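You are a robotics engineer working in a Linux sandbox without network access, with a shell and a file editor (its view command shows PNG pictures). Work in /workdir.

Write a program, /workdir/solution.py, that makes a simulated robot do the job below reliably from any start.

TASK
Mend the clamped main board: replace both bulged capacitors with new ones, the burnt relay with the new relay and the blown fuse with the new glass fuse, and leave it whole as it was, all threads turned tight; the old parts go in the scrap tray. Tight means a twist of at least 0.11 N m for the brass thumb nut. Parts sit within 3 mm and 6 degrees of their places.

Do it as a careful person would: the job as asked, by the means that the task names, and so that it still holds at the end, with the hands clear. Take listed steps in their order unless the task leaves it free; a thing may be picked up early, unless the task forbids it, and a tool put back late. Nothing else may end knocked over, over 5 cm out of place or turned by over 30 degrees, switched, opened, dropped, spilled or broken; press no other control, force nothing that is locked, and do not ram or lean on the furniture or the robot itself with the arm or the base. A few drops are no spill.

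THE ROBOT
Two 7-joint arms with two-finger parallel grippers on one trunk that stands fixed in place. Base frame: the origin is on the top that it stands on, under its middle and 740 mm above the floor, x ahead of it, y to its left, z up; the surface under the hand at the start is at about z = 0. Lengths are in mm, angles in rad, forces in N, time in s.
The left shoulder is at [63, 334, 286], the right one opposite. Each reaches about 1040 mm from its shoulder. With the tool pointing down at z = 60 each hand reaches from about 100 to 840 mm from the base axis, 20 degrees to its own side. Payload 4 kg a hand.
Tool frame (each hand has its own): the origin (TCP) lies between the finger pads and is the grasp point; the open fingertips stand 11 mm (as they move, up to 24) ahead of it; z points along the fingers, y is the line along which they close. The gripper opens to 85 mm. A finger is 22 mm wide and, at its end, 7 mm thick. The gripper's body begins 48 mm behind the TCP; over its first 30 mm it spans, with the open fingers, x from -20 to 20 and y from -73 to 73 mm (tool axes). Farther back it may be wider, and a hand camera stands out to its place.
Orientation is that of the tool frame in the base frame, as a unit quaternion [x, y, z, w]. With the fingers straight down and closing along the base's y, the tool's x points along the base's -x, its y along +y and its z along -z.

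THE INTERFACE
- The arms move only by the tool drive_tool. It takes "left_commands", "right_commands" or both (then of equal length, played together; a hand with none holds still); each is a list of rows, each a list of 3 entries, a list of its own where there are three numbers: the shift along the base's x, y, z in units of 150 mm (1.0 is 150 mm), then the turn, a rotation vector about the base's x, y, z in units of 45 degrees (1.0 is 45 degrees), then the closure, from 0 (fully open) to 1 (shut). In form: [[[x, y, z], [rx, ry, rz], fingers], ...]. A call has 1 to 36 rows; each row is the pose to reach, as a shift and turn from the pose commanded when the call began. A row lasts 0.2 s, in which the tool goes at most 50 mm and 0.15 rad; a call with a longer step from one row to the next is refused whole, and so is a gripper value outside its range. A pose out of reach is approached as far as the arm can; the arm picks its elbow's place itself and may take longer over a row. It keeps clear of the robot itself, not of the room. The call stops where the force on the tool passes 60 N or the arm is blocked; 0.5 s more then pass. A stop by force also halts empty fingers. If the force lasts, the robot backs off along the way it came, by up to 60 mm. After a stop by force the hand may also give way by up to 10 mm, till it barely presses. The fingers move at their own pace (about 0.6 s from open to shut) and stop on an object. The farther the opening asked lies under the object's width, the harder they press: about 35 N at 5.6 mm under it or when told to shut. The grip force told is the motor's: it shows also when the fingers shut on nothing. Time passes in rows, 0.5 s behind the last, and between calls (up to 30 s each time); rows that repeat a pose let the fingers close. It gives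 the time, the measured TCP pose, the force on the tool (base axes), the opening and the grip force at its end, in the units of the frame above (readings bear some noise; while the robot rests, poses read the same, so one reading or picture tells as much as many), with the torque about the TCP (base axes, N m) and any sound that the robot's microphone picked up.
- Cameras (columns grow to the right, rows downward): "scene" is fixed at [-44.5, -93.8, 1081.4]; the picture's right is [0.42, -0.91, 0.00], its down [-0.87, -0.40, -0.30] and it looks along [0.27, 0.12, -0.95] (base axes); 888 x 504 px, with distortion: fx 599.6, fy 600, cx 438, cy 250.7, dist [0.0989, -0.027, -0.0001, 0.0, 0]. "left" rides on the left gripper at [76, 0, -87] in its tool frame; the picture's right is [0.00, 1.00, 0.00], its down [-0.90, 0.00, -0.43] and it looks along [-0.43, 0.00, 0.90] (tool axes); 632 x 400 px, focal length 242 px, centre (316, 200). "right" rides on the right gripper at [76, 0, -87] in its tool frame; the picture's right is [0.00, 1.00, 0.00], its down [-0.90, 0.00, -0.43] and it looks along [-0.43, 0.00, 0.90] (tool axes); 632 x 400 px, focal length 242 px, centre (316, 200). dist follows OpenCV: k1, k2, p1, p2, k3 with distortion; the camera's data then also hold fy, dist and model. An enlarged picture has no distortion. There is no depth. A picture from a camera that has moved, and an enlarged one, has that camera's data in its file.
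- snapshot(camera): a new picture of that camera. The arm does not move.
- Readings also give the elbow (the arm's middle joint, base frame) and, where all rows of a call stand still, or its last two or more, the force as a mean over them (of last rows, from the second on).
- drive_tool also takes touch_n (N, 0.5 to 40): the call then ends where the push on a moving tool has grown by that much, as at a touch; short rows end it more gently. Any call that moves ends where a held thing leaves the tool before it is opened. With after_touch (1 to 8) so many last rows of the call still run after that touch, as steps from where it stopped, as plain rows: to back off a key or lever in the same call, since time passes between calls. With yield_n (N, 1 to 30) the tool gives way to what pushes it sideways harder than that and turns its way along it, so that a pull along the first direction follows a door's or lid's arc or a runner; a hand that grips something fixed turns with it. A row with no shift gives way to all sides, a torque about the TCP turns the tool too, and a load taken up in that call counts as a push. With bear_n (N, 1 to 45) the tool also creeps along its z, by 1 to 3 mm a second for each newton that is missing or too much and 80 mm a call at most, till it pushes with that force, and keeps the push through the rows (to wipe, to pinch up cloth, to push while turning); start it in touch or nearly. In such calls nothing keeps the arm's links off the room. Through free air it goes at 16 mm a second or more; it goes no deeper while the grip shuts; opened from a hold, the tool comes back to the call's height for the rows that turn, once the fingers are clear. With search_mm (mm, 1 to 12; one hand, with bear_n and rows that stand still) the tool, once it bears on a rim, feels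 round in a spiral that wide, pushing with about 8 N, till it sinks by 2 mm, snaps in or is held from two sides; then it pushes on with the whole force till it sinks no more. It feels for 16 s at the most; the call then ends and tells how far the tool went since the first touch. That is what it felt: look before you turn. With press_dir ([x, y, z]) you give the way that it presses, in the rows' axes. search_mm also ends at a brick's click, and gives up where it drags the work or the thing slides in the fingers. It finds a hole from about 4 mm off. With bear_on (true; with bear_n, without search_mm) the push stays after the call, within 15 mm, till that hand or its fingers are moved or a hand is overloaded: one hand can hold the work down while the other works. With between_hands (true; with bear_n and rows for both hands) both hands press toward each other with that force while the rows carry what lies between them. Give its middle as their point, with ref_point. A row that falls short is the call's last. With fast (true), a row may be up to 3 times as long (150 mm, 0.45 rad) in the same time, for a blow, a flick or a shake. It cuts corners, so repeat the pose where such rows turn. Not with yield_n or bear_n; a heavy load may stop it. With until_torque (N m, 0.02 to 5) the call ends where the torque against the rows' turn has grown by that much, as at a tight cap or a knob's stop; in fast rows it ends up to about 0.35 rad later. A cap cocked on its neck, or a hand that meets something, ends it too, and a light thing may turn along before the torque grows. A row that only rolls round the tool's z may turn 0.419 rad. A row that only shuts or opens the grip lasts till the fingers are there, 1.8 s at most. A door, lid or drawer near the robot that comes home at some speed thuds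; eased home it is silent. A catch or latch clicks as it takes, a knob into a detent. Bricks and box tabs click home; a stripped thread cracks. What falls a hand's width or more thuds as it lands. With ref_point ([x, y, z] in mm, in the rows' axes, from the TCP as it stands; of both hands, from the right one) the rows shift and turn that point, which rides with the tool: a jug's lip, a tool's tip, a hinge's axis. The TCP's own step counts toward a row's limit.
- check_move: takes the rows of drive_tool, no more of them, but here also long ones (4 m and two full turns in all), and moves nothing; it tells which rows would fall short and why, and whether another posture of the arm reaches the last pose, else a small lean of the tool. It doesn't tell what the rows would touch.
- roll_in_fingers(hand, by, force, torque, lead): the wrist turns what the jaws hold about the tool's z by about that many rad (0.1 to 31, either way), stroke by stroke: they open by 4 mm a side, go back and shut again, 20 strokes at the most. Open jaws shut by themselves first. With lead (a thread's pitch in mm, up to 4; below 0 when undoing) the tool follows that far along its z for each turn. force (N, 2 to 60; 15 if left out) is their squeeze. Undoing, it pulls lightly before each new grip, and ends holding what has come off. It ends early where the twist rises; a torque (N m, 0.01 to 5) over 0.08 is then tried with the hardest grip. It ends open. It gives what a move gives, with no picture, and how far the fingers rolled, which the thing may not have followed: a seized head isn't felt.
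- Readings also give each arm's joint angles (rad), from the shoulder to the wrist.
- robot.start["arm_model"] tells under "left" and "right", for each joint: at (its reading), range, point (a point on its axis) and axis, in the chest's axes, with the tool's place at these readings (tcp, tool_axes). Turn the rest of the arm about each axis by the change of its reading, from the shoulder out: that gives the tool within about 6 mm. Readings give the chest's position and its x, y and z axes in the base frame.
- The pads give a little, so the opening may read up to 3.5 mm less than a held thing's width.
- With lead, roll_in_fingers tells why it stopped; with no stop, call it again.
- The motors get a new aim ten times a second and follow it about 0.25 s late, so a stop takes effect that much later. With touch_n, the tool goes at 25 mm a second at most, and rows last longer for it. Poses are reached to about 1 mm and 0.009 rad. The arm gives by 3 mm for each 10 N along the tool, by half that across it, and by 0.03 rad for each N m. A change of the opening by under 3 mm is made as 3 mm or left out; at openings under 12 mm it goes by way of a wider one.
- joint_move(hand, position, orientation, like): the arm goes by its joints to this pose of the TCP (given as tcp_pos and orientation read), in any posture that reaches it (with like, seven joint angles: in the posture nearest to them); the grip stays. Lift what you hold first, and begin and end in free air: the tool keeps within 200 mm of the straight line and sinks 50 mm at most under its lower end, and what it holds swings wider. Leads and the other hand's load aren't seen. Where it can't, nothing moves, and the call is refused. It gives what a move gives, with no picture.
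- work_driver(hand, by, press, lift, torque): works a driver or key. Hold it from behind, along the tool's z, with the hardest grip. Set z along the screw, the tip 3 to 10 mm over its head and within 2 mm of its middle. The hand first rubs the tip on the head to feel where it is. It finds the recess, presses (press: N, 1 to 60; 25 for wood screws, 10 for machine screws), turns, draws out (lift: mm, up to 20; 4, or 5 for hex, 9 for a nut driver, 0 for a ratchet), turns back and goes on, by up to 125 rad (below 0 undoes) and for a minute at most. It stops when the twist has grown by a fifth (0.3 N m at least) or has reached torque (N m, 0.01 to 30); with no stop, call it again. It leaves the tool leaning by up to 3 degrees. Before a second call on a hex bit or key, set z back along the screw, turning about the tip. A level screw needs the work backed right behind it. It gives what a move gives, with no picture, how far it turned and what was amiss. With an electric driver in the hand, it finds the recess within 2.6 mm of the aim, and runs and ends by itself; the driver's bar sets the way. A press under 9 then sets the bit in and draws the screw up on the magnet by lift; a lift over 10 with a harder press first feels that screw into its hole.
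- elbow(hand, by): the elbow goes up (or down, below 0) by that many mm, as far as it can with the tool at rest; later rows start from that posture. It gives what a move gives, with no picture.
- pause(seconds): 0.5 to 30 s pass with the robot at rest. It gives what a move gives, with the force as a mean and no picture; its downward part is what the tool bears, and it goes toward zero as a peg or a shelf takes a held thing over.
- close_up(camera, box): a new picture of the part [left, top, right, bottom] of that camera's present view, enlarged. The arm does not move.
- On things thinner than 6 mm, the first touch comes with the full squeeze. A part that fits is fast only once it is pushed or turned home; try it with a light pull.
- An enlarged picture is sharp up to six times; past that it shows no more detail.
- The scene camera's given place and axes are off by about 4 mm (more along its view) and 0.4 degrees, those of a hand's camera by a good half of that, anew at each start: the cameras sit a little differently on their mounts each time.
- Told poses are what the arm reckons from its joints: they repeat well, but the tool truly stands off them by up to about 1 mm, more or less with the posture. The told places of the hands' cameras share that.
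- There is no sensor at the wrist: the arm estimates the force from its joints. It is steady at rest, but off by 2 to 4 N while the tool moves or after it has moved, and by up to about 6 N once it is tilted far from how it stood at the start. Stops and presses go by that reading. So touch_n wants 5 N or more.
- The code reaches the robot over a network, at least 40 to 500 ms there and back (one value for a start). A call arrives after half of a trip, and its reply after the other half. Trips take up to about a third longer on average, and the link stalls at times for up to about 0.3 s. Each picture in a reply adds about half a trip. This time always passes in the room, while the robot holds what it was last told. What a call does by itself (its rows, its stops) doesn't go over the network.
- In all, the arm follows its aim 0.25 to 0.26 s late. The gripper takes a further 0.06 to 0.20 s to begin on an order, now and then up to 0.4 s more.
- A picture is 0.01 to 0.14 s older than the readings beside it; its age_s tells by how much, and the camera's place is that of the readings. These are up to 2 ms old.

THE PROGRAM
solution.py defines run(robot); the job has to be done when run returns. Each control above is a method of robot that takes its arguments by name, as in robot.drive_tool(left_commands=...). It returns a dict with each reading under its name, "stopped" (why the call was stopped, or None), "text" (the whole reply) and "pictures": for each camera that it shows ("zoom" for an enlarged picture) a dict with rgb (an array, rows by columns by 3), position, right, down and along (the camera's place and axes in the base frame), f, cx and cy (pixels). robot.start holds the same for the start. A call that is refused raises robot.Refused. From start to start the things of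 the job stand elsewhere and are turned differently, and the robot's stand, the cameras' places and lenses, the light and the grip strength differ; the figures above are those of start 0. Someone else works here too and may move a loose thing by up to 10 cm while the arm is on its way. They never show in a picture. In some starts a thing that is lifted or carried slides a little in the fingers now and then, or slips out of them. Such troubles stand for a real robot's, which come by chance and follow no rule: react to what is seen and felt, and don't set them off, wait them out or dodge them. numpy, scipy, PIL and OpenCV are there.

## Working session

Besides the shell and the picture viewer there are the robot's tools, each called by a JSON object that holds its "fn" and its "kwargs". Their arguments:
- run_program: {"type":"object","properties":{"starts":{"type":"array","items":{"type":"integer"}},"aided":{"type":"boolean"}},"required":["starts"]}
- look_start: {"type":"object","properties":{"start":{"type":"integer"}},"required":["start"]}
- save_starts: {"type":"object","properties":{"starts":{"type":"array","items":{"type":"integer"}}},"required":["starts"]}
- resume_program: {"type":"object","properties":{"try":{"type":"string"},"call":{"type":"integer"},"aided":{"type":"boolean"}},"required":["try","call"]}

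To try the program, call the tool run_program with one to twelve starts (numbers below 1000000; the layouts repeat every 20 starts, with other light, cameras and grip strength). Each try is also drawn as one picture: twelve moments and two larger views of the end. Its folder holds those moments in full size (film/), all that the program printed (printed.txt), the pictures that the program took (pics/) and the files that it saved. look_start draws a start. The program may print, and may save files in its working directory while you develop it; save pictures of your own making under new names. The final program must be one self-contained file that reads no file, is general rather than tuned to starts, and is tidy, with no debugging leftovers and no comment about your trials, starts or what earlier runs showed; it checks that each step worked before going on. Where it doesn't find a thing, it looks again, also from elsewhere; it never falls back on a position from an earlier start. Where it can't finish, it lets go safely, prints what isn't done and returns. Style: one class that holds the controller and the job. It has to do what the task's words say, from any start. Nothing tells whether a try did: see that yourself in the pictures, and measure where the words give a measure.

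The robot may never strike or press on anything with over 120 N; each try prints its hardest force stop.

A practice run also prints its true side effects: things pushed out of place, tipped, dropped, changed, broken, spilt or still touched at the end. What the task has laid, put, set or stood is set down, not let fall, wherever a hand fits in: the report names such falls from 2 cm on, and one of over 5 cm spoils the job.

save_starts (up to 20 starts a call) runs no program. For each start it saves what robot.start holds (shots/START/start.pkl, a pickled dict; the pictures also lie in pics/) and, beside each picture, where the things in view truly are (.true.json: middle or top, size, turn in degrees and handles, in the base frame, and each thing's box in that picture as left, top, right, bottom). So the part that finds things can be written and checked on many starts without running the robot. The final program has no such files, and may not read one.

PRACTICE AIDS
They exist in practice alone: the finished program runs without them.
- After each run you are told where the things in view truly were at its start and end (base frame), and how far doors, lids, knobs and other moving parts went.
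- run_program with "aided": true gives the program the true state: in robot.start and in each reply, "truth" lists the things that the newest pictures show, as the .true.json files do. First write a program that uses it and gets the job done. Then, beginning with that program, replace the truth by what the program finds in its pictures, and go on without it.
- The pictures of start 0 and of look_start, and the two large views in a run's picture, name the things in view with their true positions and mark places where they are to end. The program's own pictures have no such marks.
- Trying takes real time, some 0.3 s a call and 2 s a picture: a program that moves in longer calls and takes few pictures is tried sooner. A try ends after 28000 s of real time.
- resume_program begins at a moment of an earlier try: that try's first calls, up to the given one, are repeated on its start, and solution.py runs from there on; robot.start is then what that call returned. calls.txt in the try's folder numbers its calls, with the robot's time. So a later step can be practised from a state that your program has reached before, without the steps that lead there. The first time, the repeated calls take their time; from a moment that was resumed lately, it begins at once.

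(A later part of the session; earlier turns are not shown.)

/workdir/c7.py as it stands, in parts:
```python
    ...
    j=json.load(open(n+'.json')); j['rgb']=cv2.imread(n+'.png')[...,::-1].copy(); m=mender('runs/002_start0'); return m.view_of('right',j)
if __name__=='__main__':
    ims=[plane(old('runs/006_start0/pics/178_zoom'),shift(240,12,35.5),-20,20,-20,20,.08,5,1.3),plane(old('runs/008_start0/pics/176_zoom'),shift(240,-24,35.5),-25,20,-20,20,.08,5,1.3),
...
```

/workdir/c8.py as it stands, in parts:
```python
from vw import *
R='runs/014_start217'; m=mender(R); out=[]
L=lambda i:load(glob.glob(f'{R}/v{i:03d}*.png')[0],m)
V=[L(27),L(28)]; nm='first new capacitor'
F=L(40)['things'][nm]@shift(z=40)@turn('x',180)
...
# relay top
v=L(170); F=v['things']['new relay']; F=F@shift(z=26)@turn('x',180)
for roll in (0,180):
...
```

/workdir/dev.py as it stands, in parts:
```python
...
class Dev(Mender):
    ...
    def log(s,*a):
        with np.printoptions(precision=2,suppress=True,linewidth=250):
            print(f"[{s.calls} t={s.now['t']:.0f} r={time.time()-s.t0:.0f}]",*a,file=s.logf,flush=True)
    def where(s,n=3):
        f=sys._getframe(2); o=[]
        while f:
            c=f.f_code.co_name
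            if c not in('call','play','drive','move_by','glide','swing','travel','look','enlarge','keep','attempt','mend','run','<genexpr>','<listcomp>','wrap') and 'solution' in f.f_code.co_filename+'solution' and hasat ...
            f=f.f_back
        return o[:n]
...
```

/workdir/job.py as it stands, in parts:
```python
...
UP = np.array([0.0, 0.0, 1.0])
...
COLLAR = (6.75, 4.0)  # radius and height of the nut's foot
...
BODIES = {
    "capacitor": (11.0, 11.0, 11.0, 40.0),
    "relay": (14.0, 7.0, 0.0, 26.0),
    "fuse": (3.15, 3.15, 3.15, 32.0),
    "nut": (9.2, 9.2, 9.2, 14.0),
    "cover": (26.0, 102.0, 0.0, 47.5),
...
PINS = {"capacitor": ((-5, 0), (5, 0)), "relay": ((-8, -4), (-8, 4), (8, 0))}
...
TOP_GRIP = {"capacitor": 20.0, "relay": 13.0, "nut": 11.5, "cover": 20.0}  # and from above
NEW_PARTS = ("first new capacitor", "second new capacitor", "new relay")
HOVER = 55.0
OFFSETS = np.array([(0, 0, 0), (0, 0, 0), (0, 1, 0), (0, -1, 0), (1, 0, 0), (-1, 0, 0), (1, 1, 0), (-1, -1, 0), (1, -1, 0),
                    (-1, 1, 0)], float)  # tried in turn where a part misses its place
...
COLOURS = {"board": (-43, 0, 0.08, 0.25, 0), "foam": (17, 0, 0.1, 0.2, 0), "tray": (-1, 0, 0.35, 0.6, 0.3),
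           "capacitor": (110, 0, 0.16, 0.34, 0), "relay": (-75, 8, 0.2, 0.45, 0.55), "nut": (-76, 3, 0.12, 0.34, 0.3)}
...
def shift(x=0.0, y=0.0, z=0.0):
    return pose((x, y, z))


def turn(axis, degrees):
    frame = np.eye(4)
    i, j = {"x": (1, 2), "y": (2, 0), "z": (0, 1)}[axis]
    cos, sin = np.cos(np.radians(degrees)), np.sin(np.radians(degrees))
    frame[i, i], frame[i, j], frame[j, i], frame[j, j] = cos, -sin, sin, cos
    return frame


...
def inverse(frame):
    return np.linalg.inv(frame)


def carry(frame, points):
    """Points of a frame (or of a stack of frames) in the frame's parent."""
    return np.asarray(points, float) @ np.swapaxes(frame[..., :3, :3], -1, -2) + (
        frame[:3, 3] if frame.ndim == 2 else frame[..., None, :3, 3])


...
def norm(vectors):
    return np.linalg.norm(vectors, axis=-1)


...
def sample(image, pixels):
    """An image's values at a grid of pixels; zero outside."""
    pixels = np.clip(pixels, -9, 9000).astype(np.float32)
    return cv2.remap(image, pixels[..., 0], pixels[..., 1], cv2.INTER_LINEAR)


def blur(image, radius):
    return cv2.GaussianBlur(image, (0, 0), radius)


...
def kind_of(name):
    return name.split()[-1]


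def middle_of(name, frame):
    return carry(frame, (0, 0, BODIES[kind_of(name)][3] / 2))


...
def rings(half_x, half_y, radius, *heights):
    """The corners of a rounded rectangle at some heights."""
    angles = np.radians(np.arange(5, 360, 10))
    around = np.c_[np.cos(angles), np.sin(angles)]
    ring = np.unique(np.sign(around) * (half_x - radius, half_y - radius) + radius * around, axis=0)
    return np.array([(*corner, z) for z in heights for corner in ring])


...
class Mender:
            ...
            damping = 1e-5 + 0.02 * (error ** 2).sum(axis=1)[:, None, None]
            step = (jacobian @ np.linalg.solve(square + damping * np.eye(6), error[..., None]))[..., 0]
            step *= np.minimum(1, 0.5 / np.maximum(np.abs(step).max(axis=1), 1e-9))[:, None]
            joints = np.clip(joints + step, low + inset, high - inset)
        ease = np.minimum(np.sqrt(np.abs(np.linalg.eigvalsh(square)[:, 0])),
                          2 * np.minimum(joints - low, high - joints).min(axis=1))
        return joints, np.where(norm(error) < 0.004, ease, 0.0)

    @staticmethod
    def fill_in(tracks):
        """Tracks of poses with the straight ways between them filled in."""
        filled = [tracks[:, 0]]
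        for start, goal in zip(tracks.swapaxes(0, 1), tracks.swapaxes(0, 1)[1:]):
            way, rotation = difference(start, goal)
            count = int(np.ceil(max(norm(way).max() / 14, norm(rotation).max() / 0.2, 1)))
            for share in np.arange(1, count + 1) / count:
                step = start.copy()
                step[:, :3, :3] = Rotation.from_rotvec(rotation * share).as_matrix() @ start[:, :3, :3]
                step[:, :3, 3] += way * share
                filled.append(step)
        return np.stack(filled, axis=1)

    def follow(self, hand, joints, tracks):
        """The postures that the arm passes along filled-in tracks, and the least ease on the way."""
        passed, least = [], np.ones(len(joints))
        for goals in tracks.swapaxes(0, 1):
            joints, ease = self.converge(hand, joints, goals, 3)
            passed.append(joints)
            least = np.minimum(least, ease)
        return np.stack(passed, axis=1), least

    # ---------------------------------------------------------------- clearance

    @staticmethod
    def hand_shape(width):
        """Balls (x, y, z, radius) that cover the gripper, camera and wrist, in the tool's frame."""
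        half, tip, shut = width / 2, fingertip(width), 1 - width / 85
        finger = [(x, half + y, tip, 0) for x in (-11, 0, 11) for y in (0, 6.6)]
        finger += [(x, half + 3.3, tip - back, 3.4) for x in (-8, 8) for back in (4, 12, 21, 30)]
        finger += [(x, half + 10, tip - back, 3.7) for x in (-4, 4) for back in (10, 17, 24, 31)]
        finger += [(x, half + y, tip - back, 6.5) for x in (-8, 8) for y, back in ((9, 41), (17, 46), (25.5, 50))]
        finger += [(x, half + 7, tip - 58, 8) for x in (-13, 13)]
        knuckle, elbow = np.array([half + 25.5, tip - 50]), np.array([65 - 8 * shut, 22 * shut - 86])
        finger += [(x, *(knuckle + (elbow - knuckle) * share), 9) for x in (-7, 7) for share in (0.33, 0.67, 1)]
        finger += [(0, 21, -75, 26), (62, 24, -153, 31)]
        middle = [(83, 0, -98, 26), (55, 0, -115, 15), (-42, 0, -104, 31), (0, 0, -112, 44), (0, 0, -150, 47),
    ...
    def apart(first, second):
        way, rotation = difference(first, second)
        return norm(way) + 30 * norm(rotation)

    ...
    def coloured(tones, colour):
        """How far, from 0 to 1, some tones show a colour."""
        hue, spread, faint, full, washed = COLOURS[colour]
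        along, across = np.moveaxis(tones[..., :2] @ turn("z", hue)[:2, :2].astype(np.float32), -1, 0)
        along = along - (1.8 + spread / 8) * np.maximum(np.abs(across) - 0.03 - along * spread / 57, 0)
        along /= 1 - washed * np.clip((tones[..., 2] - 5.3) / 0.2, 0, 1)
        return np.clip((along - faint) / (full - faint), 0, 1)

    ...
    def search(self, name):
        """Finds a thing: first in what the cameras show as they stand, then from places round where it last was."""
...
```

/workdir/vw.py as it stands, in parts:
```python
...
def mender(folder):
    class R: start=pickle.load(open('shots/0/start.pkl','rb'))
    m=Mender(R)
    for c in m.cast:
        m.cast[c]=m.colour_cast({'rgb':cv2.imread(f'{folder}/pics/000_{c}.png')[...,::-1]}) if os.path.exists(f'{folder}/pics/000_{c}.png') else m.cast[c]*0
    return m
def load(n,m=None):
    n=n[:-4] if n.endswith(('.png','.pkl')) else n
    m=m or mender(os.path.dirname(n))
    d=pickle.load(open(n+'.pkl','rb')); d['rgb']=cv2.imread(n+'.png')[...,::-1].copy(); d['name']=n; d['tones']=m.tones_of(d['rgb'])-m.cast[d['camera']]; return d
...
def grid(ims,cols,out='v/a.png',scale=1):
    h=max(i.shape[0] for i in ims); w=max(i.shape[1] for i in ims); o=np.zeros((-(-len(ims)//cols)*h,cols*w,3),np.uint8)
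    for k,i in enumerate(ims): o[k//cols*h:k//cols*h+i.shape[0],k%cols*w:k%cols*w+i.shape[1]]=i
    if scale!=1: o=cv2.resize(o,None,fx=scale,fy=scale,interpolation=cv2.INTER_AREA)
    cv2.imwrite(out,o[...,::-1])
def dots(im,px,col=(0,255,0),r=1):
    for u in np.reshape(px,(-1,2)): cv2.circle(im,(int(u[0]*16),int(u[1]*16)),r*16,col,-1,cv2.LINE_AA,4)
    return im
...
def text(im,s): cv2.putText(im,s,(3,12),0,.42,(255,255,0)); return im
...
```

View /workdir/v/a.png

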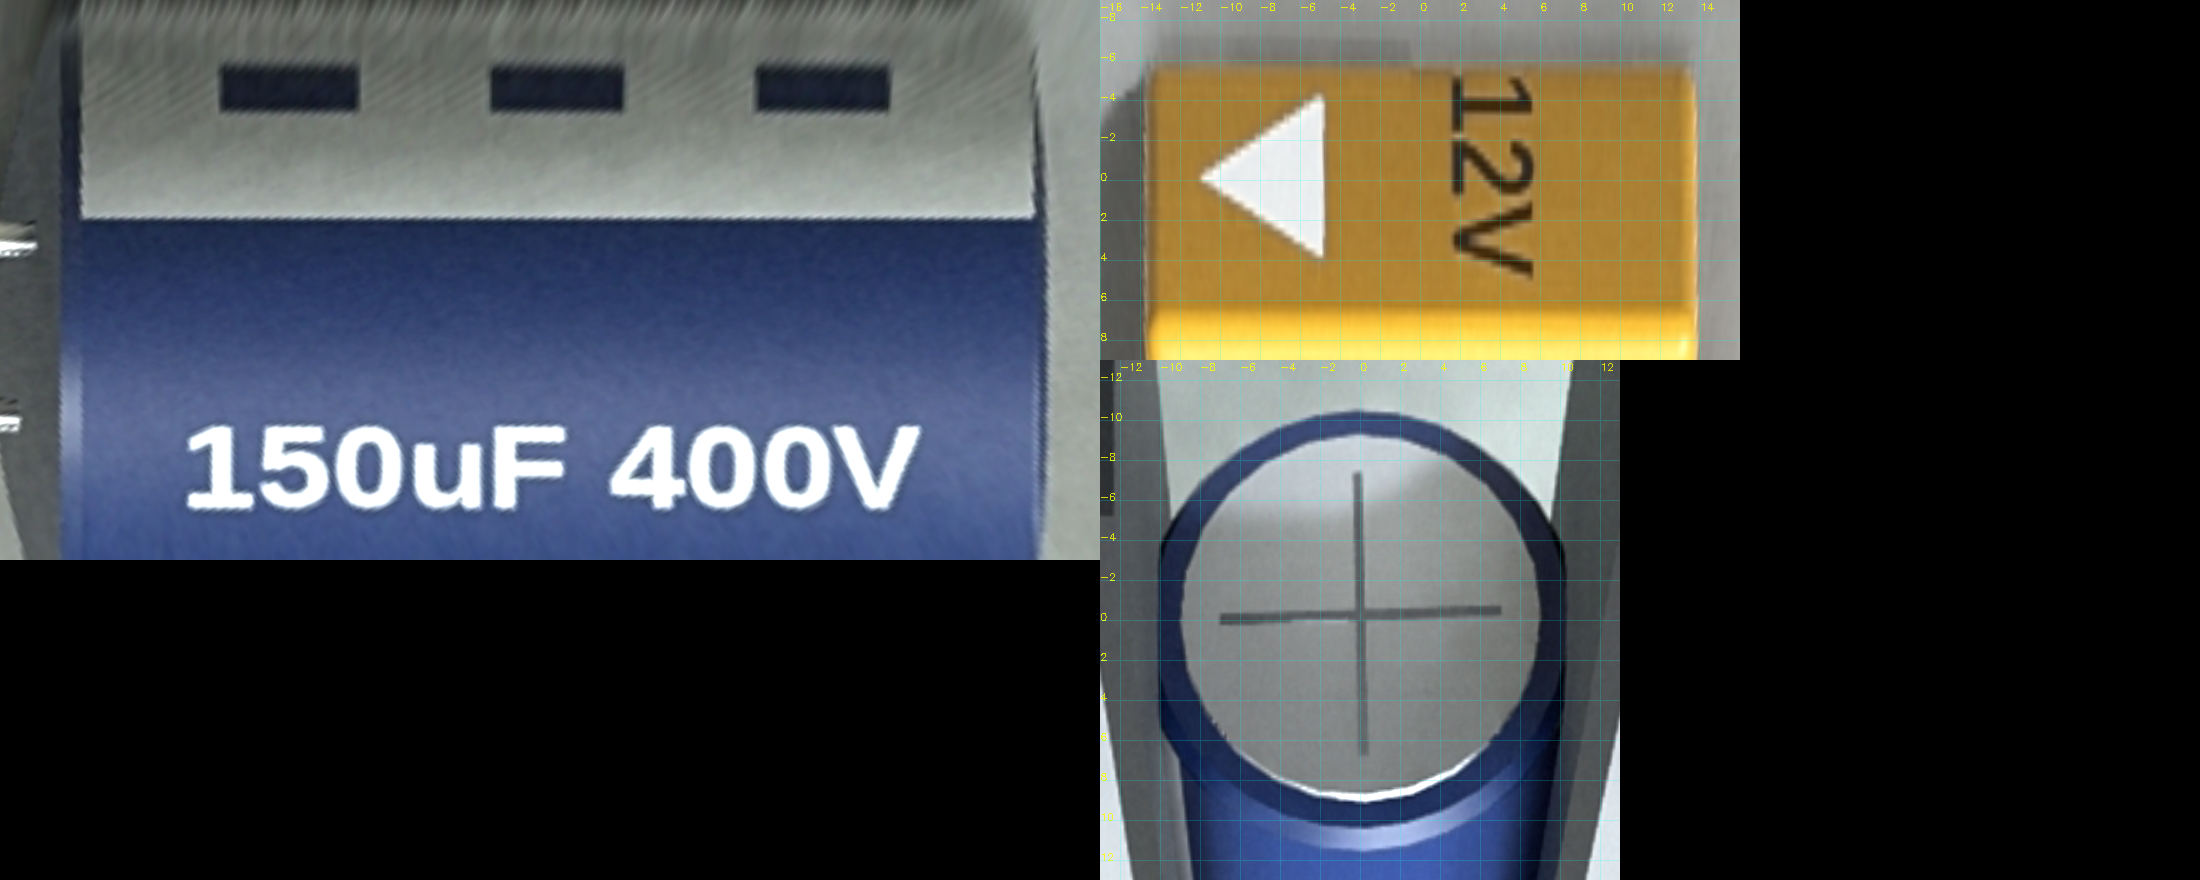

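```bash
cd /workdir && cat > eng.py <<'E'
from vw import *
from scipy.spatial import ConvexHull
def twist(six):
    six=np.asarray(six,float); frames=np.zeros(six.shape[:-1]+(4,4)); frames[...,3,3]=1
    frames[...,:3,:3],frames[...,:3,3]=Rotation.from_rotvec(six[...,3:]).as_matrix(),six[...,:3]
    return frames

def hull_edges(corners, tinted=1):
    """The edges of a convex piece: both ends, the normals of the faces left and right, and how they show."""
    hull, edges = ConvexHull(corners), []
    for face, (vertices, neighbours) in enumerate(zip(hull.simplices, hull.neighbors)):
        for opposite, neighbour in enumerate(neighbours):
            left, right = hull.equations[[face, neighbour], :3]
            start, end = corners[np.delete(vertices, opposite)]
            if neighbour > face and left @ right < 0.9999:
                if np.cross(left, right) @ (end - start) < 0:
                    start, end = end, start
                edges.append((*start, *end, *left, *right, 0.5 * (left @ right < 0.8), tinted, 0))
    return edges

def mark_edges(loops, surface, tinted=1):
    edges = []
    for loop in loops:
        points, normals = surface(*np.transpose(loop).astype(float))
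        for start, end, normal in zip(points, np.roll(points, -1, axis=0), normals):
            edges.append((*start, *end, *normal, *normal, 1, 0, tinted))
    return edges

def lettering(letters, low, high, stroke):
    """outline loops: (letter, start, end, share of height)"""
    sheet=np.zeros((200,1000),np.uint8)
    for letter,start,end in letters:
        glyph=cv2.putText(np.zeros((200,200),np.uint8),letter,(30,160),cv2.FONT_HERSHEY_SIMPLEX,5,255,stroke)
        x,y,w,h=cv2.boundingRect(glyph); height=round((high-low)*20*(0.78 if letter.islower() else 1)); a,b=round(start*20),round(end*20)
        sheet[10:10+height,a+150:b+150]=cv2.resize(glyph[y:y+h,x:x+w],(b-a,height))[::-1]
    loops=cv2.findContours(sheet,cv2.RETR_LIST,cv2.CHAIN_APPROX_NONE)[0]
    return [(cv2.approxPolyDP(loop,3,True)[:,0]-(150,10))/20+(0,low) for loop in loops]
def rect(x0,x1,y0,y1): return np.array([(x0,y0),(x0,y1),(x1,y1),(x1,y0)],float)   # clockwise: colour outside (left)
def circle(r): a=np.radians(np.arange(0,360,15)); return r*np.c_[np.cos(a),-np.sin(a)]
def sleeve(z,arc):
    n=np.c_[-np.cos(arc/11),np.sin(arc/11),0*z]; return 11*n+z[:,None]*UP,n
def face(z,sign=1): return lambda x,y:(np.c_[x,sign*y,0*x+z],np.tile(sign*UP,(len(x),1)))
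def wireframe(step,*pieces):
    rows=[]
    for edge in np.vstack(pieces):
        count=int(np.ceil(norm(edge[3:6]-edge[:3])/step)); stride=(edge[3:6]-edge[:3])/count
        rows+=[(*edge[:3]+stride*(k+.5),*stride,*edge[6:]) for k in range(count)]
    return np.array(rows,np.float32)
PRINT=list(zip("150uF400V",(5.4,8.3,11.3,14.4,17.6,22.3,25.4,28.4,31.2),(8.1,11.1,14.1,17.2,20.6,25.4,28.2,31.2,34.8)))
def models(side=18.2):
  post=lambda r,*z:np.array([(*p,h) for h in z for p in circle(r)[::3]])
  return {
 'capacitor':wireframe(2,hull_edges(np.vstack([rings(11,11,11,.8,39.2),rings(10.2,10.2,10.2,0,40)])),
   *[hull_edges(post(.6,-5.7,0)+(x,y,0),0) for x,y in PINS['capacitor']],
   mark_edges([circle(9)],face(40.3)),mark_edges([rect(-7,7,-.25,.25),rect(-.25,.25,-7,7)],face(40.3),0),
   mark_edges([np.r_[np.linspace((.8,-6.3),(.8,6.3),6),np.linspace((39.2,6.3),(39.2,-6.3),6)],*[rect(z,z+5.4,-1.1,1.1)[::-1] for z in(6.6,17.3,28)],
       *[l for a in(-18.2,side) for l in lettering(PRINT,a-2,a+2,18)]],sleeve)),
 'relay':wireframe(2,hull_edges(rings(13.8,6.8,0,.2,25.8)),*[hull_edges(rings(1.6,.5,0,-5.4,0)+(x,y,0),0) for x,y in PINS['relay']],
   mark_edges([[(-11,0),(-4.8,4.1),(-4.8,-4.1)],*[l[:,::-1]*(1,-1) for l in lettering([('1',-5.1,-2.4),('2',-2,.8),('V',1.1,4.9)],1.6,5.6,13)]],face(26))),
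 }
MODELS=models()

class E(Mender):
    def slopes(s,view,kind,middle,softness):
        pixels=softness*view['focal'][0]/norm(middle-view['pose'][:3,3]); shrink=min(1,1.5/pixels)
        layers=np.dstack([view['tones']*np.float32([1,1,.6]),s.coloured(view['tones'],kind) if kind in COLOURS else 0*view['tones'][...,0]]).astype(np.float32)
        layers=blur(cv2.resize(layers,None,fx=shrink,fy=shrink,interpolation=cv2.INTER_AREA),pixels*shrink)
        down,right=np.gradient(layers,axis=(0,1)); slope=right+1j*down; near=np.ones((7,7))
        lines=(slope[...,:3]**2).sum(axis=2)/(cv2.dilate((np.abs(slope[...,:3])**2).sum(axis=2),near)+EPS**2)
        tint=slope[...,3]/(cv2.dilate(np.abs(slope[...,3]),near)+.05)
        return {**view,'focal':view['focal']*shrink,'centre':(view['centre']+.5)*shrink-.5,'field':np.dstack([lines,tint]).astype(np.complex64).view(np.float32),'scale':pixels*shrink/softness}
    def visible(s,view,kind,frames):
        model=MODELS[kind]; points,strides,lefts,rights=model[:,0:3],model[:,3:6],model[:,6:9],model[:,9:12]; sharp,tinted,marked=model[:,12:].T
        eyes=carry(inverse(frames),[view['pose'][:3,3]])[:,0].astype(np.float32)
        left,right=(eyes@n.T-(points*n).sum(axis=1) for n in(lefts,rights))
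        outline=(left>0)!=(right>0)
        which,each=np.nonzero(outline|(np.minimum(left,right)>.2*norm(eyes)[:,None])&(sharp>0))
        half_x,half_y,radius,_=BODIES[kind]; p,e=points[each],eyes[which]
        under=p[:,2]-(COLLAR[1] if kind=='nut' else 0); x,y=np.abs(p[:,:2]+(e-p)[:,:2]*(-under/(e-p)[:,2])[:,None]).T
        hidden=(under<-.1)&(e[:,2]-p[:,2]>-under)&(np.hypot(np.maximum(x-half_x+radius,0),np.maximum(y-half_y+radius,0))<=radius)
        which,each=which[~hidden],each[~hidden]; edge=outline[which,each]
        side=np.where(edge,tinted[each]*np.sign(left[which,each]),marked[each])
        return which,each,edge,side,np.where(edge,1,sharp[each])
    def agreement(s,view,kind,frames,detail=False):
        model=MODELS[kind]; which,each,edge,side,weight=s.visible(view,kind,frames)
        local=(inverse(view['pose'])@frames).astype(np.float32)[which,:3]
        p=np.einsum('nij,nj->ni',local[:,:,:3],model[each,:3])+local[:,:,3]; d=np.einsum('nij,nj->ni',local[:,:,:3],model[each,3:6])
        flat=p[:,:2]/p[:,2:]; way=d[:,:2]-flat*d[:,2:]; way=way[:,0]+1j*way[:,1]; length=np.abs(way)+1e-6; normal=-1j*way/length
        px=(view['centre']+view['focal']*flat).astype(np.float32); n=len(px)
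        lines,tint=sample(view['field'],np.pad(px,((0,-n%1000),(0,0))).reshape(-1,1000,2)).reshape(-1,4)[:n].view(np.complex64).T
        lines=(lines*np.conj(normal**2)).real; tint=(tint*np.conj(normal)).real*side
        support=np.where(side,(1-TINT)*lines+TINT*tint,lines)
        inside=((px>0)&(px<view['field'].shape[1::-1])).all(axis=1)
        weight=weight*length*inside
        if detail: return px,support,weight,edge,side
        return np.bincount(which,weight*(support-BASE),len(frames))
    def fit(s,views,kind,start,basis,spread,softnesses,rounds=4,count=100):
        spread=np.array(spread)*[1,1,1,*[np.pi/180]*3]; mean,cov=np.zeros(6),np.eye(6)
        frames=lambda values:basis@twist(values*spread)@inverse(basis)@start
        for softness in softnesses:
            fields=[s.slopes(v,kind,middle_of(kind,start),softness) for v in views]
            for _ in range(rounds):
                steps=s.random.multivariate_normal(np.zeros(6),cov,count//2); values=mean+np.vstack([steps,-steps])
                scores=sum(s.agreement(f,kind,frames(values)) for f in fields)-PRIOR*(values**2).sum(axis=1)
                elite=values[np.argsort(-scores)[:count//8]]-mean
                mean,cov=mean+elite.mean(axis=0),.3*cov+.7*elite.T@elite/len(elite)
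        return frames(mean),sum(s.agreement(f,kind,frames(mean)[None])[0] for f in fields)
EPS=.02; TINT=.5; BASE=.2; PRIOR=1.
def eng(folder):
    m=mender(folder); m.__class__=E; return m
def show(m,v,kind,F,crop=300,soft=.3,label=None):
    f=m.slopes(v,kind,middle_of(kind,F),soft); px,sup,w,edge,side=m.agreement(f,kind,F[None],True); k=f['focal'][0]/v['focal'][0]; u=(px+.5)/k-.5
    c=(u.min(0)+u.max(0))/2; r=max(np.ptp(u,axis=0).max()*.6,10); z=crop/2/r; M=np.array([[z,0,crop/2-c[0]*z],[0,z,crop/2-c[1]*z]])
    im=cv2.warpAffine(v['rgb'],M,(crop,crop),flags=cv2.INTER_LINEAR); im=np.clip(im*max(1,110/im.mean()),0,255).astype(np.uint8); u=u*z+M[:,2]
    dots(im,u[sup>.3],(0,255,0)); dots(im,u[sup<=.3],(255,0,0))
    return text(im,label or '%.0f %.2f'%((w*(sup-BASE)).sum(),(w*sup).sum()/w.sum()))
if __name__=='__main__':
    import time
    print({k:len(v) for k,v in MODELS.items()})
    R='runs/014_start217'; m=eng(R); out=[]
    L=lambda i:load(glob.glob(f'{R}/v{i:03d}*.png')[0],m)
    for ids,nm,flip in(((27,28),'first new capacitor',1),((32,33),'second new capacitor',0),((38,39),'new relay',0)):
        V=[L(i) for i in ids]; k=kind_of(nm); F=L(40)['things'][nm]
        if flip: F=F@shift(z=40)@turn('x',180)
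        t=time.time(); G,sc=m.fit(V,k,F,shift(*middle_of(k,F)),(2,2,2,4,4,4),(1.2,.6,.3)); print(sc,time.time()-t,middle_of(k,G))
        out+=[show(m,v,k,G,400) for v in V]
    grid(out,3)
E
OMP_NUM_THREADS=1 python3 eng.py
```

```text
{'capacitor': 1476, 'relay': 265}
138.62330393632874 1.0048243999481201 [476.67 -74.25  11.69]
93.80596115393564 1.142592430114746 [158.48  37.88  11.48]
103.37505014892668 0.6328387260437012 [ 294.5  -226.4     6.49]
```

View /workdir/v/a.png

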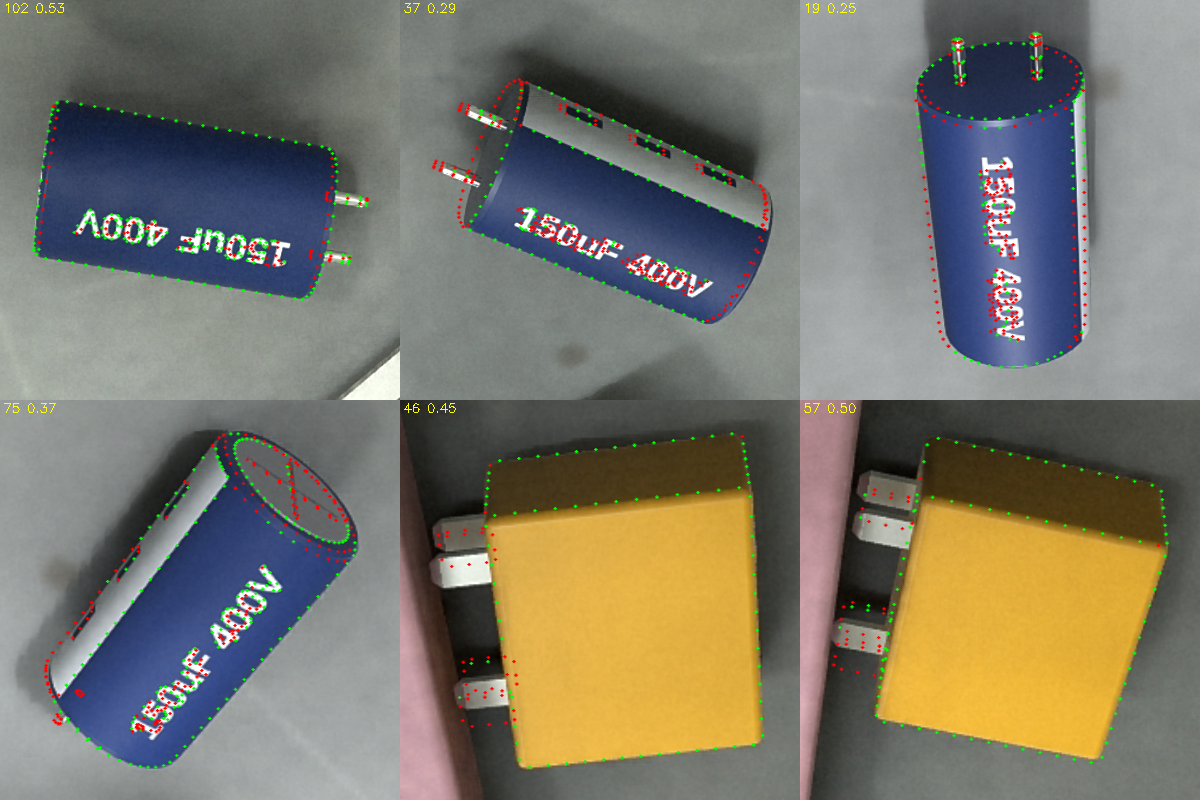

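```bash
cd /workdir && python3 - <<'E'
t=open('eng.py').read()
t=t.replace("post(.6,-5.7,0)","post(.6,-5.7,-.2)").replace("rings(1.6,.5,0,-5.4,0)","rings(1.6,.5,0,-5.4,-.2)")
t=t.replace("EPS=.02;",'''    @staticmethod
    def likenesses(kind,step=3):
        """turns about the middle that leave the body's shape about the same"""
        if kind=='capacitor': turns=[turn('x',tilt)@turn('z',roll) for tilt in(0,180) for roll in range(0,360,step)]
        elif kind=='relay': turns=[turn('y',tilt)@turn('z',roll) for tilt in range(0,360,90) for roll in(0,180)]
        elif kind=='nut': turns=[np.eye(4),turn('x',180)]
        else: turns=[np.eye(4)]
        middle=shift(z=BODIES[kind][3]/2)
        return middle@np.array(turns)@inverse(middle)
    def ranked(s,views,kind,frames,softness,keep):
        fields=[s.slopes(v,kind,middle_of(kind,frames[0]),softness) for v in views]
        scores=sum(np.concatenate([s.agreement(f,kind,part) for part in np.array_split(frames,1+len(frames)//300)]) for f in fields)
        kept=[]
        for i in np.argsort(-scores):
            if len(kept)==keep: break
            if all(s.apart(frames[i],k)>12 for k in kept): kept.append(frames[i])
        return kept
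    def best_pose(s,views,kind,middle):
        rests=[np.eye(4)]; loose=(3,3,2.5 if len(views)>1 else 1,5,5,8)
        if kind=='capacitor': rests=[turn('x',tilt)@turn('z',roll) for tilt in(0,90,180) for roll in range(0,360,90)]
        if kind=='relay': rests=[turn('x',tilt)@turn('z',roll) for tilt in(0,90) for roll in(0,90)]
        centred=shift(z=-BODIES[kind][3]/2)
        frames=np.array([shift(*middle+3*o)@turn('z',h)@r@centred for r in rests for h in range(0,180 if kind=='relay' else 360,15) for o in OFFSETS[1:6]])
        at=lambda f:shift(*middle_of(kind,f))
        frame,_=max((s.fit(views,kind,f,at(f),loose,(2.4,1.2),3,64) for f in s.ranked(views,kind,frames,2.4,3)),key=lambda e:e[1])
        frames=s.ranked(views,kind,frame@s.likenesses(kind,8),1.2,8 if kind=='relay' else 4)
        fits=[[s.fit([v],kind,f,at(f),(1,1,1,2,2,2),(1,.5,.3),3,64) for v in views] for f in frames]
        sc=[sum(e[1] for e in f) for f in fits]; s.dbg=np.sort(sc)[::-1].round(); i=np.argmax(sc); s.fits=fits[i]
        return s.fit(views,kind,frames[i],at(frames[i]),(1,1,1,2,2,2),(1.2,.6))
EPS=.02;''')
open('eng.py','w').write(t)
E
cat > c9.py <<'E'
from eng import *
import time,sys,re
def groups(R):
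    g=[];last=None
    for f in sorted(glob.glob(R+'/v*.png')):
        i=int(os.path.basename(f)[1:4])
        if 'examine' in f:
            if last==i-1 and 0: g[-1].append(f)
        last=i
    g=[];cur=[]
    for l in open(R+'/log.txt'):
        a=re.search(r'pic (\S+examine\S+)',l)
        if a: cur.append(R+'/'+a[1]+'.png')
        a=re.search(r'best (\w+) (\d) \[(.*?)\] (\S+)',l)
        if a: g.append((a[1],cur[-int(a[2]):],np.array(a[3].split(),float),float(a[4]))); cur=[]
    return g
if __name__=='__main__':
  out=[]
  for R in sys.argv[3:]:
    m=eng('runs/'+R); n=0
    for k,fs,mid,sh in groups('runs/'+R):
        if k!=sys.argv[1] or n>=int(sys.argv[2]): continue
        n+=1; V=[load(f,m) for f in fs]; t=time.time(); F,sc=m.best_pose(V,k,mid)
        print(R[4:],fs[0].split('/')[-1][:4],len(V),'%.1fs'%(time.time()-t),middle_of(k,F),'z',F[:3,2],'old',sh,m.dbg[:4],flush=True)
        out+=[show(m,v,k,f[0],220) for v,f in list(zip(V,m.fits))[:2]]+[np.zeros((9,9,3),np.uint8)]*(len(V)==1)
  grid(out,8,f'v/{sys.argv[1]}.png')
E
export OMP_NUM_THREADS=1; A="014_start201 014_start205 014_start208 014_start217 013_start200 013_start202 013_start209"; python3 c9.py capacitor 4 $A > o1.txt 2>&1 & python3 c9.py relay 5 $A > o2.txt 2>&1; wait; cat o1.txt o2.txt
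```

```text
start201 v027 2 4.8s [470.81 -78.45  11.6 ] z [ 0.9  -0.43  0.  ] old 0.85 [176.  88.  64.  46.]
start201 v032 2 5.7s [155.54 -31.26  11.16] z [-0.88 -0.47 -0.  ] old 0.83 [188.  86.  70.  56.]
start201 v053 2 5.2s [ 478.33 -153.89   11.44] z [ 0.44 -0.9  -0.02] old 0.88 [121.  81.  66.  58.]
start205 v028 2 5.1s [ 359.95 -182.68   11.65] z [-0.96  0.3  -0.01] old 0.85 [174.  79.  74.  39.]
start205 v033 2 3.4s [347.35 -90.82  42.  ] z [ 0.44 -0.88 -0.19] old 0.02 [-50. -71. -82. -90.]
start205 v037 2 3.8s [ 469.66 -282.23   10.93] z [ 0.04 -1.   -0.  ] old 0.8 [212. 137.  79.  31.]
start205 v059 2 3.6s [ 360.13 -182.98   11.81] z [-0.96  0.29 -0.02] old 0.84 [173.  79.  55.  37.]
start208 v027 2 3.7s [ 325.3  -177.81   11.37] z [0.8  0.59 0.01] old 0.83 [198.  66.  60.  42.]
start208 v032 2 3.7s [153.73 -77.68  11.53] z [-0.25 -0.97  0.  ] old 0.89 [190.  77.  70.  60.]
start217 v027 2 4.7s [476.48 -74.34  11.81] z [-0.87 -0.49  0.  ] old 0.85 [217.  87.  75.  65.]
start217 v032 2 4.1s [158.51  37.92  11.69] z [ 0.7  -0.71 -0.02] old 0.86 [199.  67.  57.  54.]
start217 v066 2 3.9s [161.05 162.04  11.41] z [ 0.05 -1.   -0.  ] old 0.91 [96. 88. 83. 78.]
start217 v080 2 4.1s [157.82 149.04  11.57] z [-0.05  1.   -0.  ] old 0.92 [202. 120.  93.  81.]
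Traceback (most recent call last):
  File "/workdir/c9.py", line 24, in <module>
    print(R[4:],fs[0].split('/')[-1][:4],len(V),'%.1fs'%(time.time()-t),middle_of(k,F),'z',F[:3,2],'old',sh,m.dbg[:4],flush=True)
                ~~^^^
IndexError: list index out of range
start201 v037 2 6.0s [373.19  21.11  30.78] z [ 0.34 -0.93 -0.13] old 0.07 [-42. -43. -47. -48.]
start201 v040 3 8.0s [377.6  -63.97   7.38] z [ 0.47  0.88 -0.01] old 0.91 [192. 165. 151. 150.]
start205 v042 3 8.2s [160.04  38.75   7.85] z [ 0.99 -0.13  0.01] old 0.7 [219. 166. 155. 140.]
start208 v037 3 6.4s [416.46 -66.68   7.8 ] z [ 0.31  0.95 -0.  ] old 0.92 [222. 174. 160. 159.]
start217 v037 3 5.4s [ 295.32 -226.31    7.92] z [-0.04 -1.    0.02] old 0.89 [214. 159. 158. 148.]
start217 v138 3 5.1s [ 281.32 -278.      7.39] z [-1.    0.    0.01] old 0.91 [241. 190. 174. 174.]
start217 v149 3 5.9s [157.66 232.9    7.56] z [ 1.   -0.03  0.01] old 0.91 [235. 186. 183. 168.]
start217 v158 3 7.6s [163.31 230.5    7.77] z [ 1.   -0.02  0.  ] old 0.91 [240. 188. 183. 161.]
start217 v167 3 8.5s [134.02 200.41   7.83] z [ 1.   -0.02 -0.01] old 0.9 [237. 183. 183. 166.]
Traceback (most recent call last):
  File "/workdir/c9.py", line 24, in <module>
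    print(R[4:],fs[0].split('/')[-1][:4],len(V),'%.1fs'%(time.time()-t),middle_of(k,F),'z',F[:3,2],'old',sh,m.dbg[:4],flush=True)
                ~~^^^
IndexError: list index out of range
```

View /workdir/v/capacitor.png

```text
The path /workdir/v/capacitor.png does not exist. Please provide a valid path.
```

View /workdir/v/relay.png

```text
The path /workdir/v/relay.png does not exist. Please provide a valid path.
```

```bash
cd /workdir && cat > c10.py <<'E'
from c9 import *
out=[]
for R,ids in (('runs/014_start217',('v066','v087','v093','v095','v098','v106')),('runs/014_start201',('v053',))):
    m=eng(R)
    for k,fs,mid,sh in groups(R):
        if fs and fs[0].split('/')[-1][:4] in ids:
            V=[load(f,m) for f in fs]; F,sc=m.best_pose(V,k,mid); print(fs[0][-45:],middle_of(k,F),'z',F[:3,2],'x',F[:3,0],m.dbg)
            out+=[show(m,v,k,f[0],280) for v,f in zip(V,m.fits)]
grid(out,6)
E
OMP_NUM_THREADS=1 python3 c10.py
```

```text
start217/v066_examine_first_new_capacitor.png [161.18 162.03  11.23] z [ 0.04 -1.   -0.02] x [-0.97 -0.04  0.25] [120.  95.  84.  74.]
start217/v087_examine_first_new_capacitor.png [107.66 157.36  11.68] z [ 0.67 -0.75 -0.01] x [ 0.01 -0.    1.  ] [108. 104. 100.  80.]
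start217/v093_examine_first_new_capacitor.png [291.13 205.43  30.73] z [-1.    0.02 -0.02] x [-0.02  0.29  0.96] [-36. -41. -43. -50.]
start217/v095_examine_first_new_capacitor.png [363.   185.27  39.53] z [-0.16  0.   -0.99] x [-0.85  0.51  0.14] [-24. -35. -43. -43.]
start217/v098_examine_first_new_capacitor.png [108.74 157.5   21.01] z [-0.   -0.01 -1.  ] x [ 0.89 -0.45  0.  ] [89. 85. 83. 69.]
start217/v106_examine_first_new_capacitor.png [162.74 207.21  10.58] z [-0.03  1.    0.02] x [-0.12 -0.02  0.99] [128. 123. 105. 103.]
start201/v053_examine_first_new_capacitor.png [ 478.35 -153.83   11.41] z [ 0.45 -0.89 -0.01] x [-0.25 -0.13  0.96] [129.  83.  71.  68.]
```

View /workdir/v/a.png

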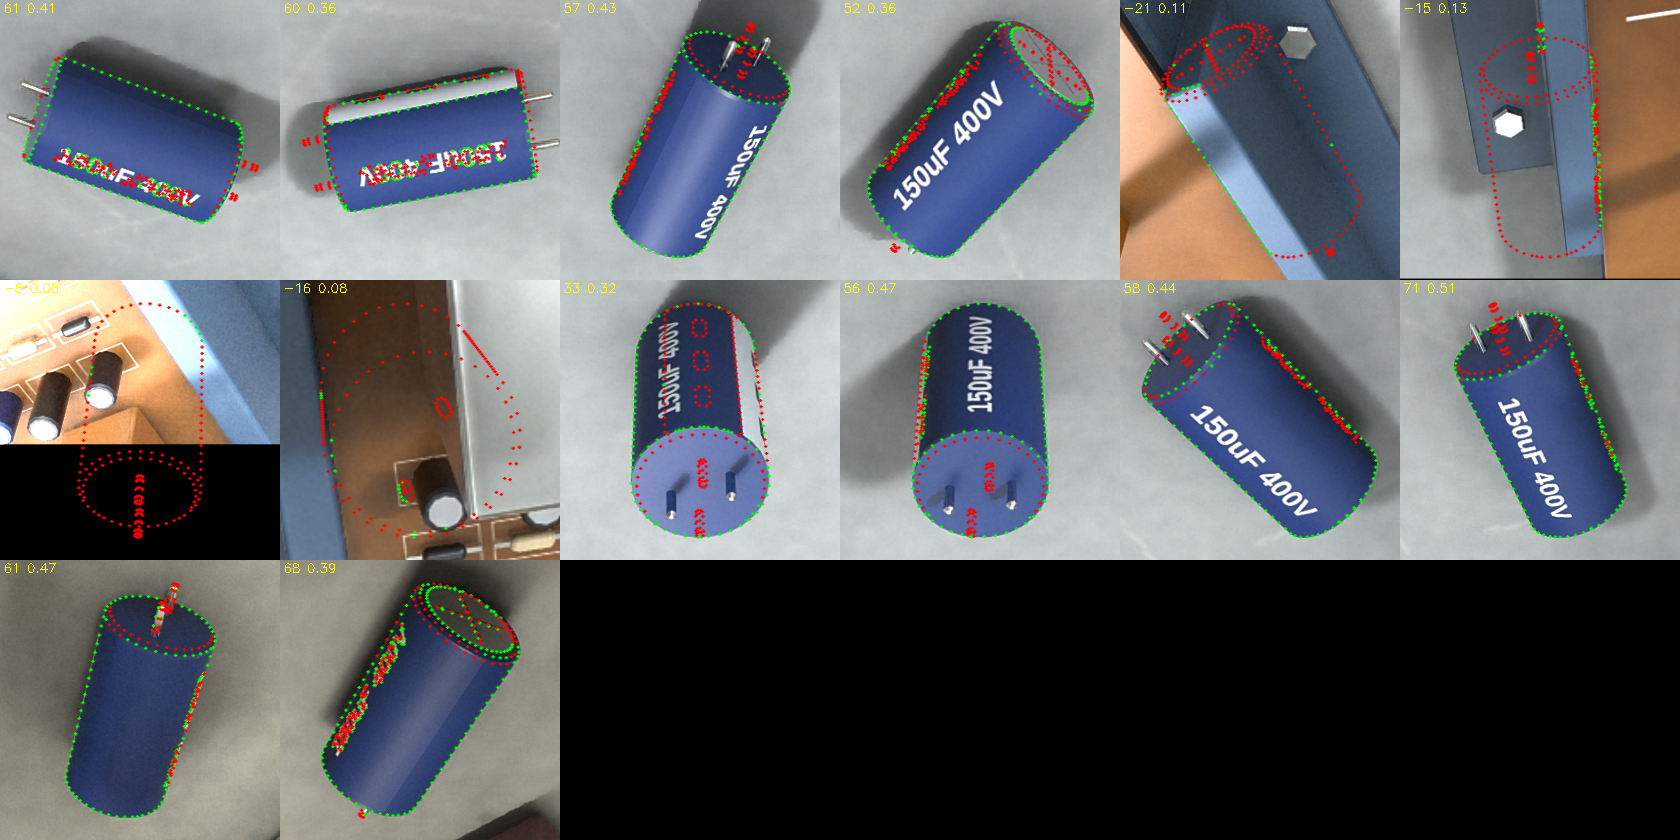

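```bash
cd /workdir && python3 - <<'E'
import re
t=open('eng.py').read()
t=t.replace("def wireframe(step,*pieces):","def wireframe(step,*pieces):\n    return tuple(split(step,p) for p in (pieces[:1],pieces))\ndef split(step,pieces):")
t=t.replace("def slopes(s,view,kind,middle,softness):","def slopes(s,view,kind,middle,softness,plain=False):")
t=t.replace("'scale':pixels*shrink/softness}","'model':MODELS[kind][not plain and softness<.8]}")
t=t.replace("model=MODELS[kind]","model=view['model']")
t=t.replace("rounds=4,count=100):","rounds=4,count=100,plain=False):").replace("middle_of(kind,start),softness) for v in views]\n            for _","middle_of(kind,start),softness,plain) for v in views]\n            for _")
t=t.replace("""        which,each=np.nonzero(outline|(np.minimum(left,right)>.2*norm(eyes)[:,None])&(sharp>0))""","""        weights=np.where(outline,1,sharp*np.clip(np.minimum(left,right)/norm(eyes)[:,None]*3-.6,0,1))
        which,each=np.nonzero(weights)""").replace("np.where(edge,1,sharp[each])","weights[which,each]")
a=t.index("        frames=s.ranked(views,kind,frame@s.lik"); b=t.index("EPS=.02")
t=t[:a]+'''        turns=s.likenesses(kind); sc=0; own=[]
        for v in views:
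            own.append(s.fit([v],kind,frame,at(frame),(1,1,1,2,2,2),(1,.5),3,64,True)[0])
            sc=sc+s.agreement(s.slopes(v,kind,middle,.5),kind,own[-1]@turns)
        keep=[]
        for i in np.argsort(-sc):
            if len(keep)<(8 if kind=='relay' else 3) and all(s.apart(turns[i],k)>12 for k in keep): keep.append(turns[i])
        fits=[[s.fit([v],kind,f@k,at(f),(.7,.7,.7,2,2,2),(.6,.3),3,64) for v,f in zip(views,own)] for k in keep]
        s2=[sum(e[1] for e in f) for f in fits]; s.dbg=np.r_[np.round(s2)]; i=np.argmax(s2); s.fits=fits[i]
        return s.fit(views,kind,s.fits[0][0],at(frame),(1,1,1,2,2,2),(1.2,.7))
'''+t[b:]
open('eng.py','w').write(t)
E
OMP_NUM_THREADS=1 python3 c10.py
```

```text
start217/v066_examine_first_new_capacitor.png [161.19 161.88  11.24] z [-0.04  1.    0.01] x [-0.97 -0.04  0.24] [191. 151. 115.]
start217/v087_examine_first_new_capacitor.png [107.64 157.33  11.64] z [ 0.66 -0.75 -0.01] x [-0.53 -0.47  0.7 ] [161. 110.  98.]
start217/v093_examine_first_new_capacitor.png [291.94 206.06  32.79] z [-1.   -0.01 -0.06] x [-0.06  0.21  0.97] [-15. -26. -27.]
start217/v095_examine_first_new_capacitor.png [351.67 181.4   41.33] z [-0.22  0.96 -0.19] x [-0.1   0.17  0.98] [-59. -65. -54.]
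start217/v098_examine_first_new_capacitor.png [108.78 157.61  20.9 ] z [ 0. -0. -1.] x [-0.07 -1.    0.  ] [117.  85.  82.]
start217/v106_examine_first_new_capacitor.png [162.78 207.18  10.71] z [-0.03  1.    0.02] x [-0.97 -0.03  0.23] [194. 169. 132.]
start201/v053_examine_first_new_capacitor.png [ 478.34 -153.89   11.33] z [ 0.44 -0.9  -0.01] x [-0.24 -0.13  0.96] [112.  89.  79.]
```

View /workdir/v/a.png

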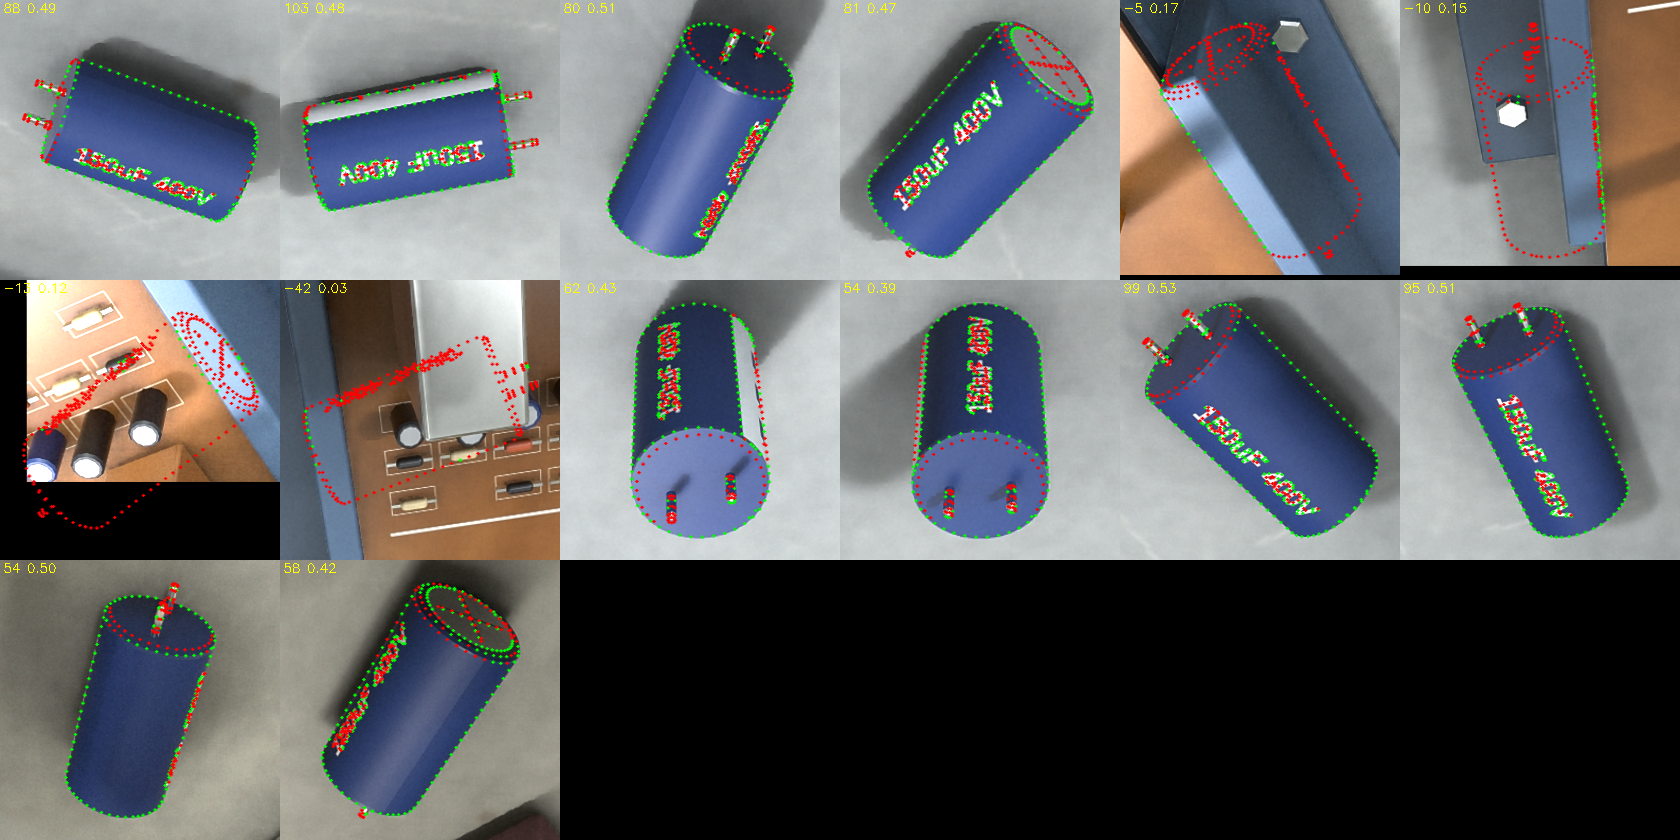

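```bash
cd /workdir && cat > c11.py <<'E'
from c9 import *
import eng as EE
out=[]
for f in sorted(glob.glob('runs/01[34]*/v*find_bulged*.png')+glob.glob('runs/011*/v014_open.png')):
    m=eng(os.path.dirname(f)); v=load(f,m)
    if 'seats' not in v: continue
    for nm in('left','middle','right'):
        F=v['seats'][nm+' capacitor']; e=carry(inverse(F),v['pose'][:3,3]); print(f[5:40],nm,np.degrees(np.arctan2(e[1],e[0])).round(),e.round())
    out.append(v['rgb'])
grid(out,3,scale=.7)
E
OMP_NUM_THREADS=1 python3 c11.py | grep middle
```

```text
014_start201/v046_find_bulged_find_ middle 151.0 [-42.  23. 229.]
014_start205/v053_find_bulged_find_ middle 150.0 [-43.  25. 234.]
014_start208/v043_find_bulged_find_ middle 149.0 [-43.  26. 233.]
014_start217/v043_find_bulged_find_ middle 150.0 [-41.  24. 232.]
```

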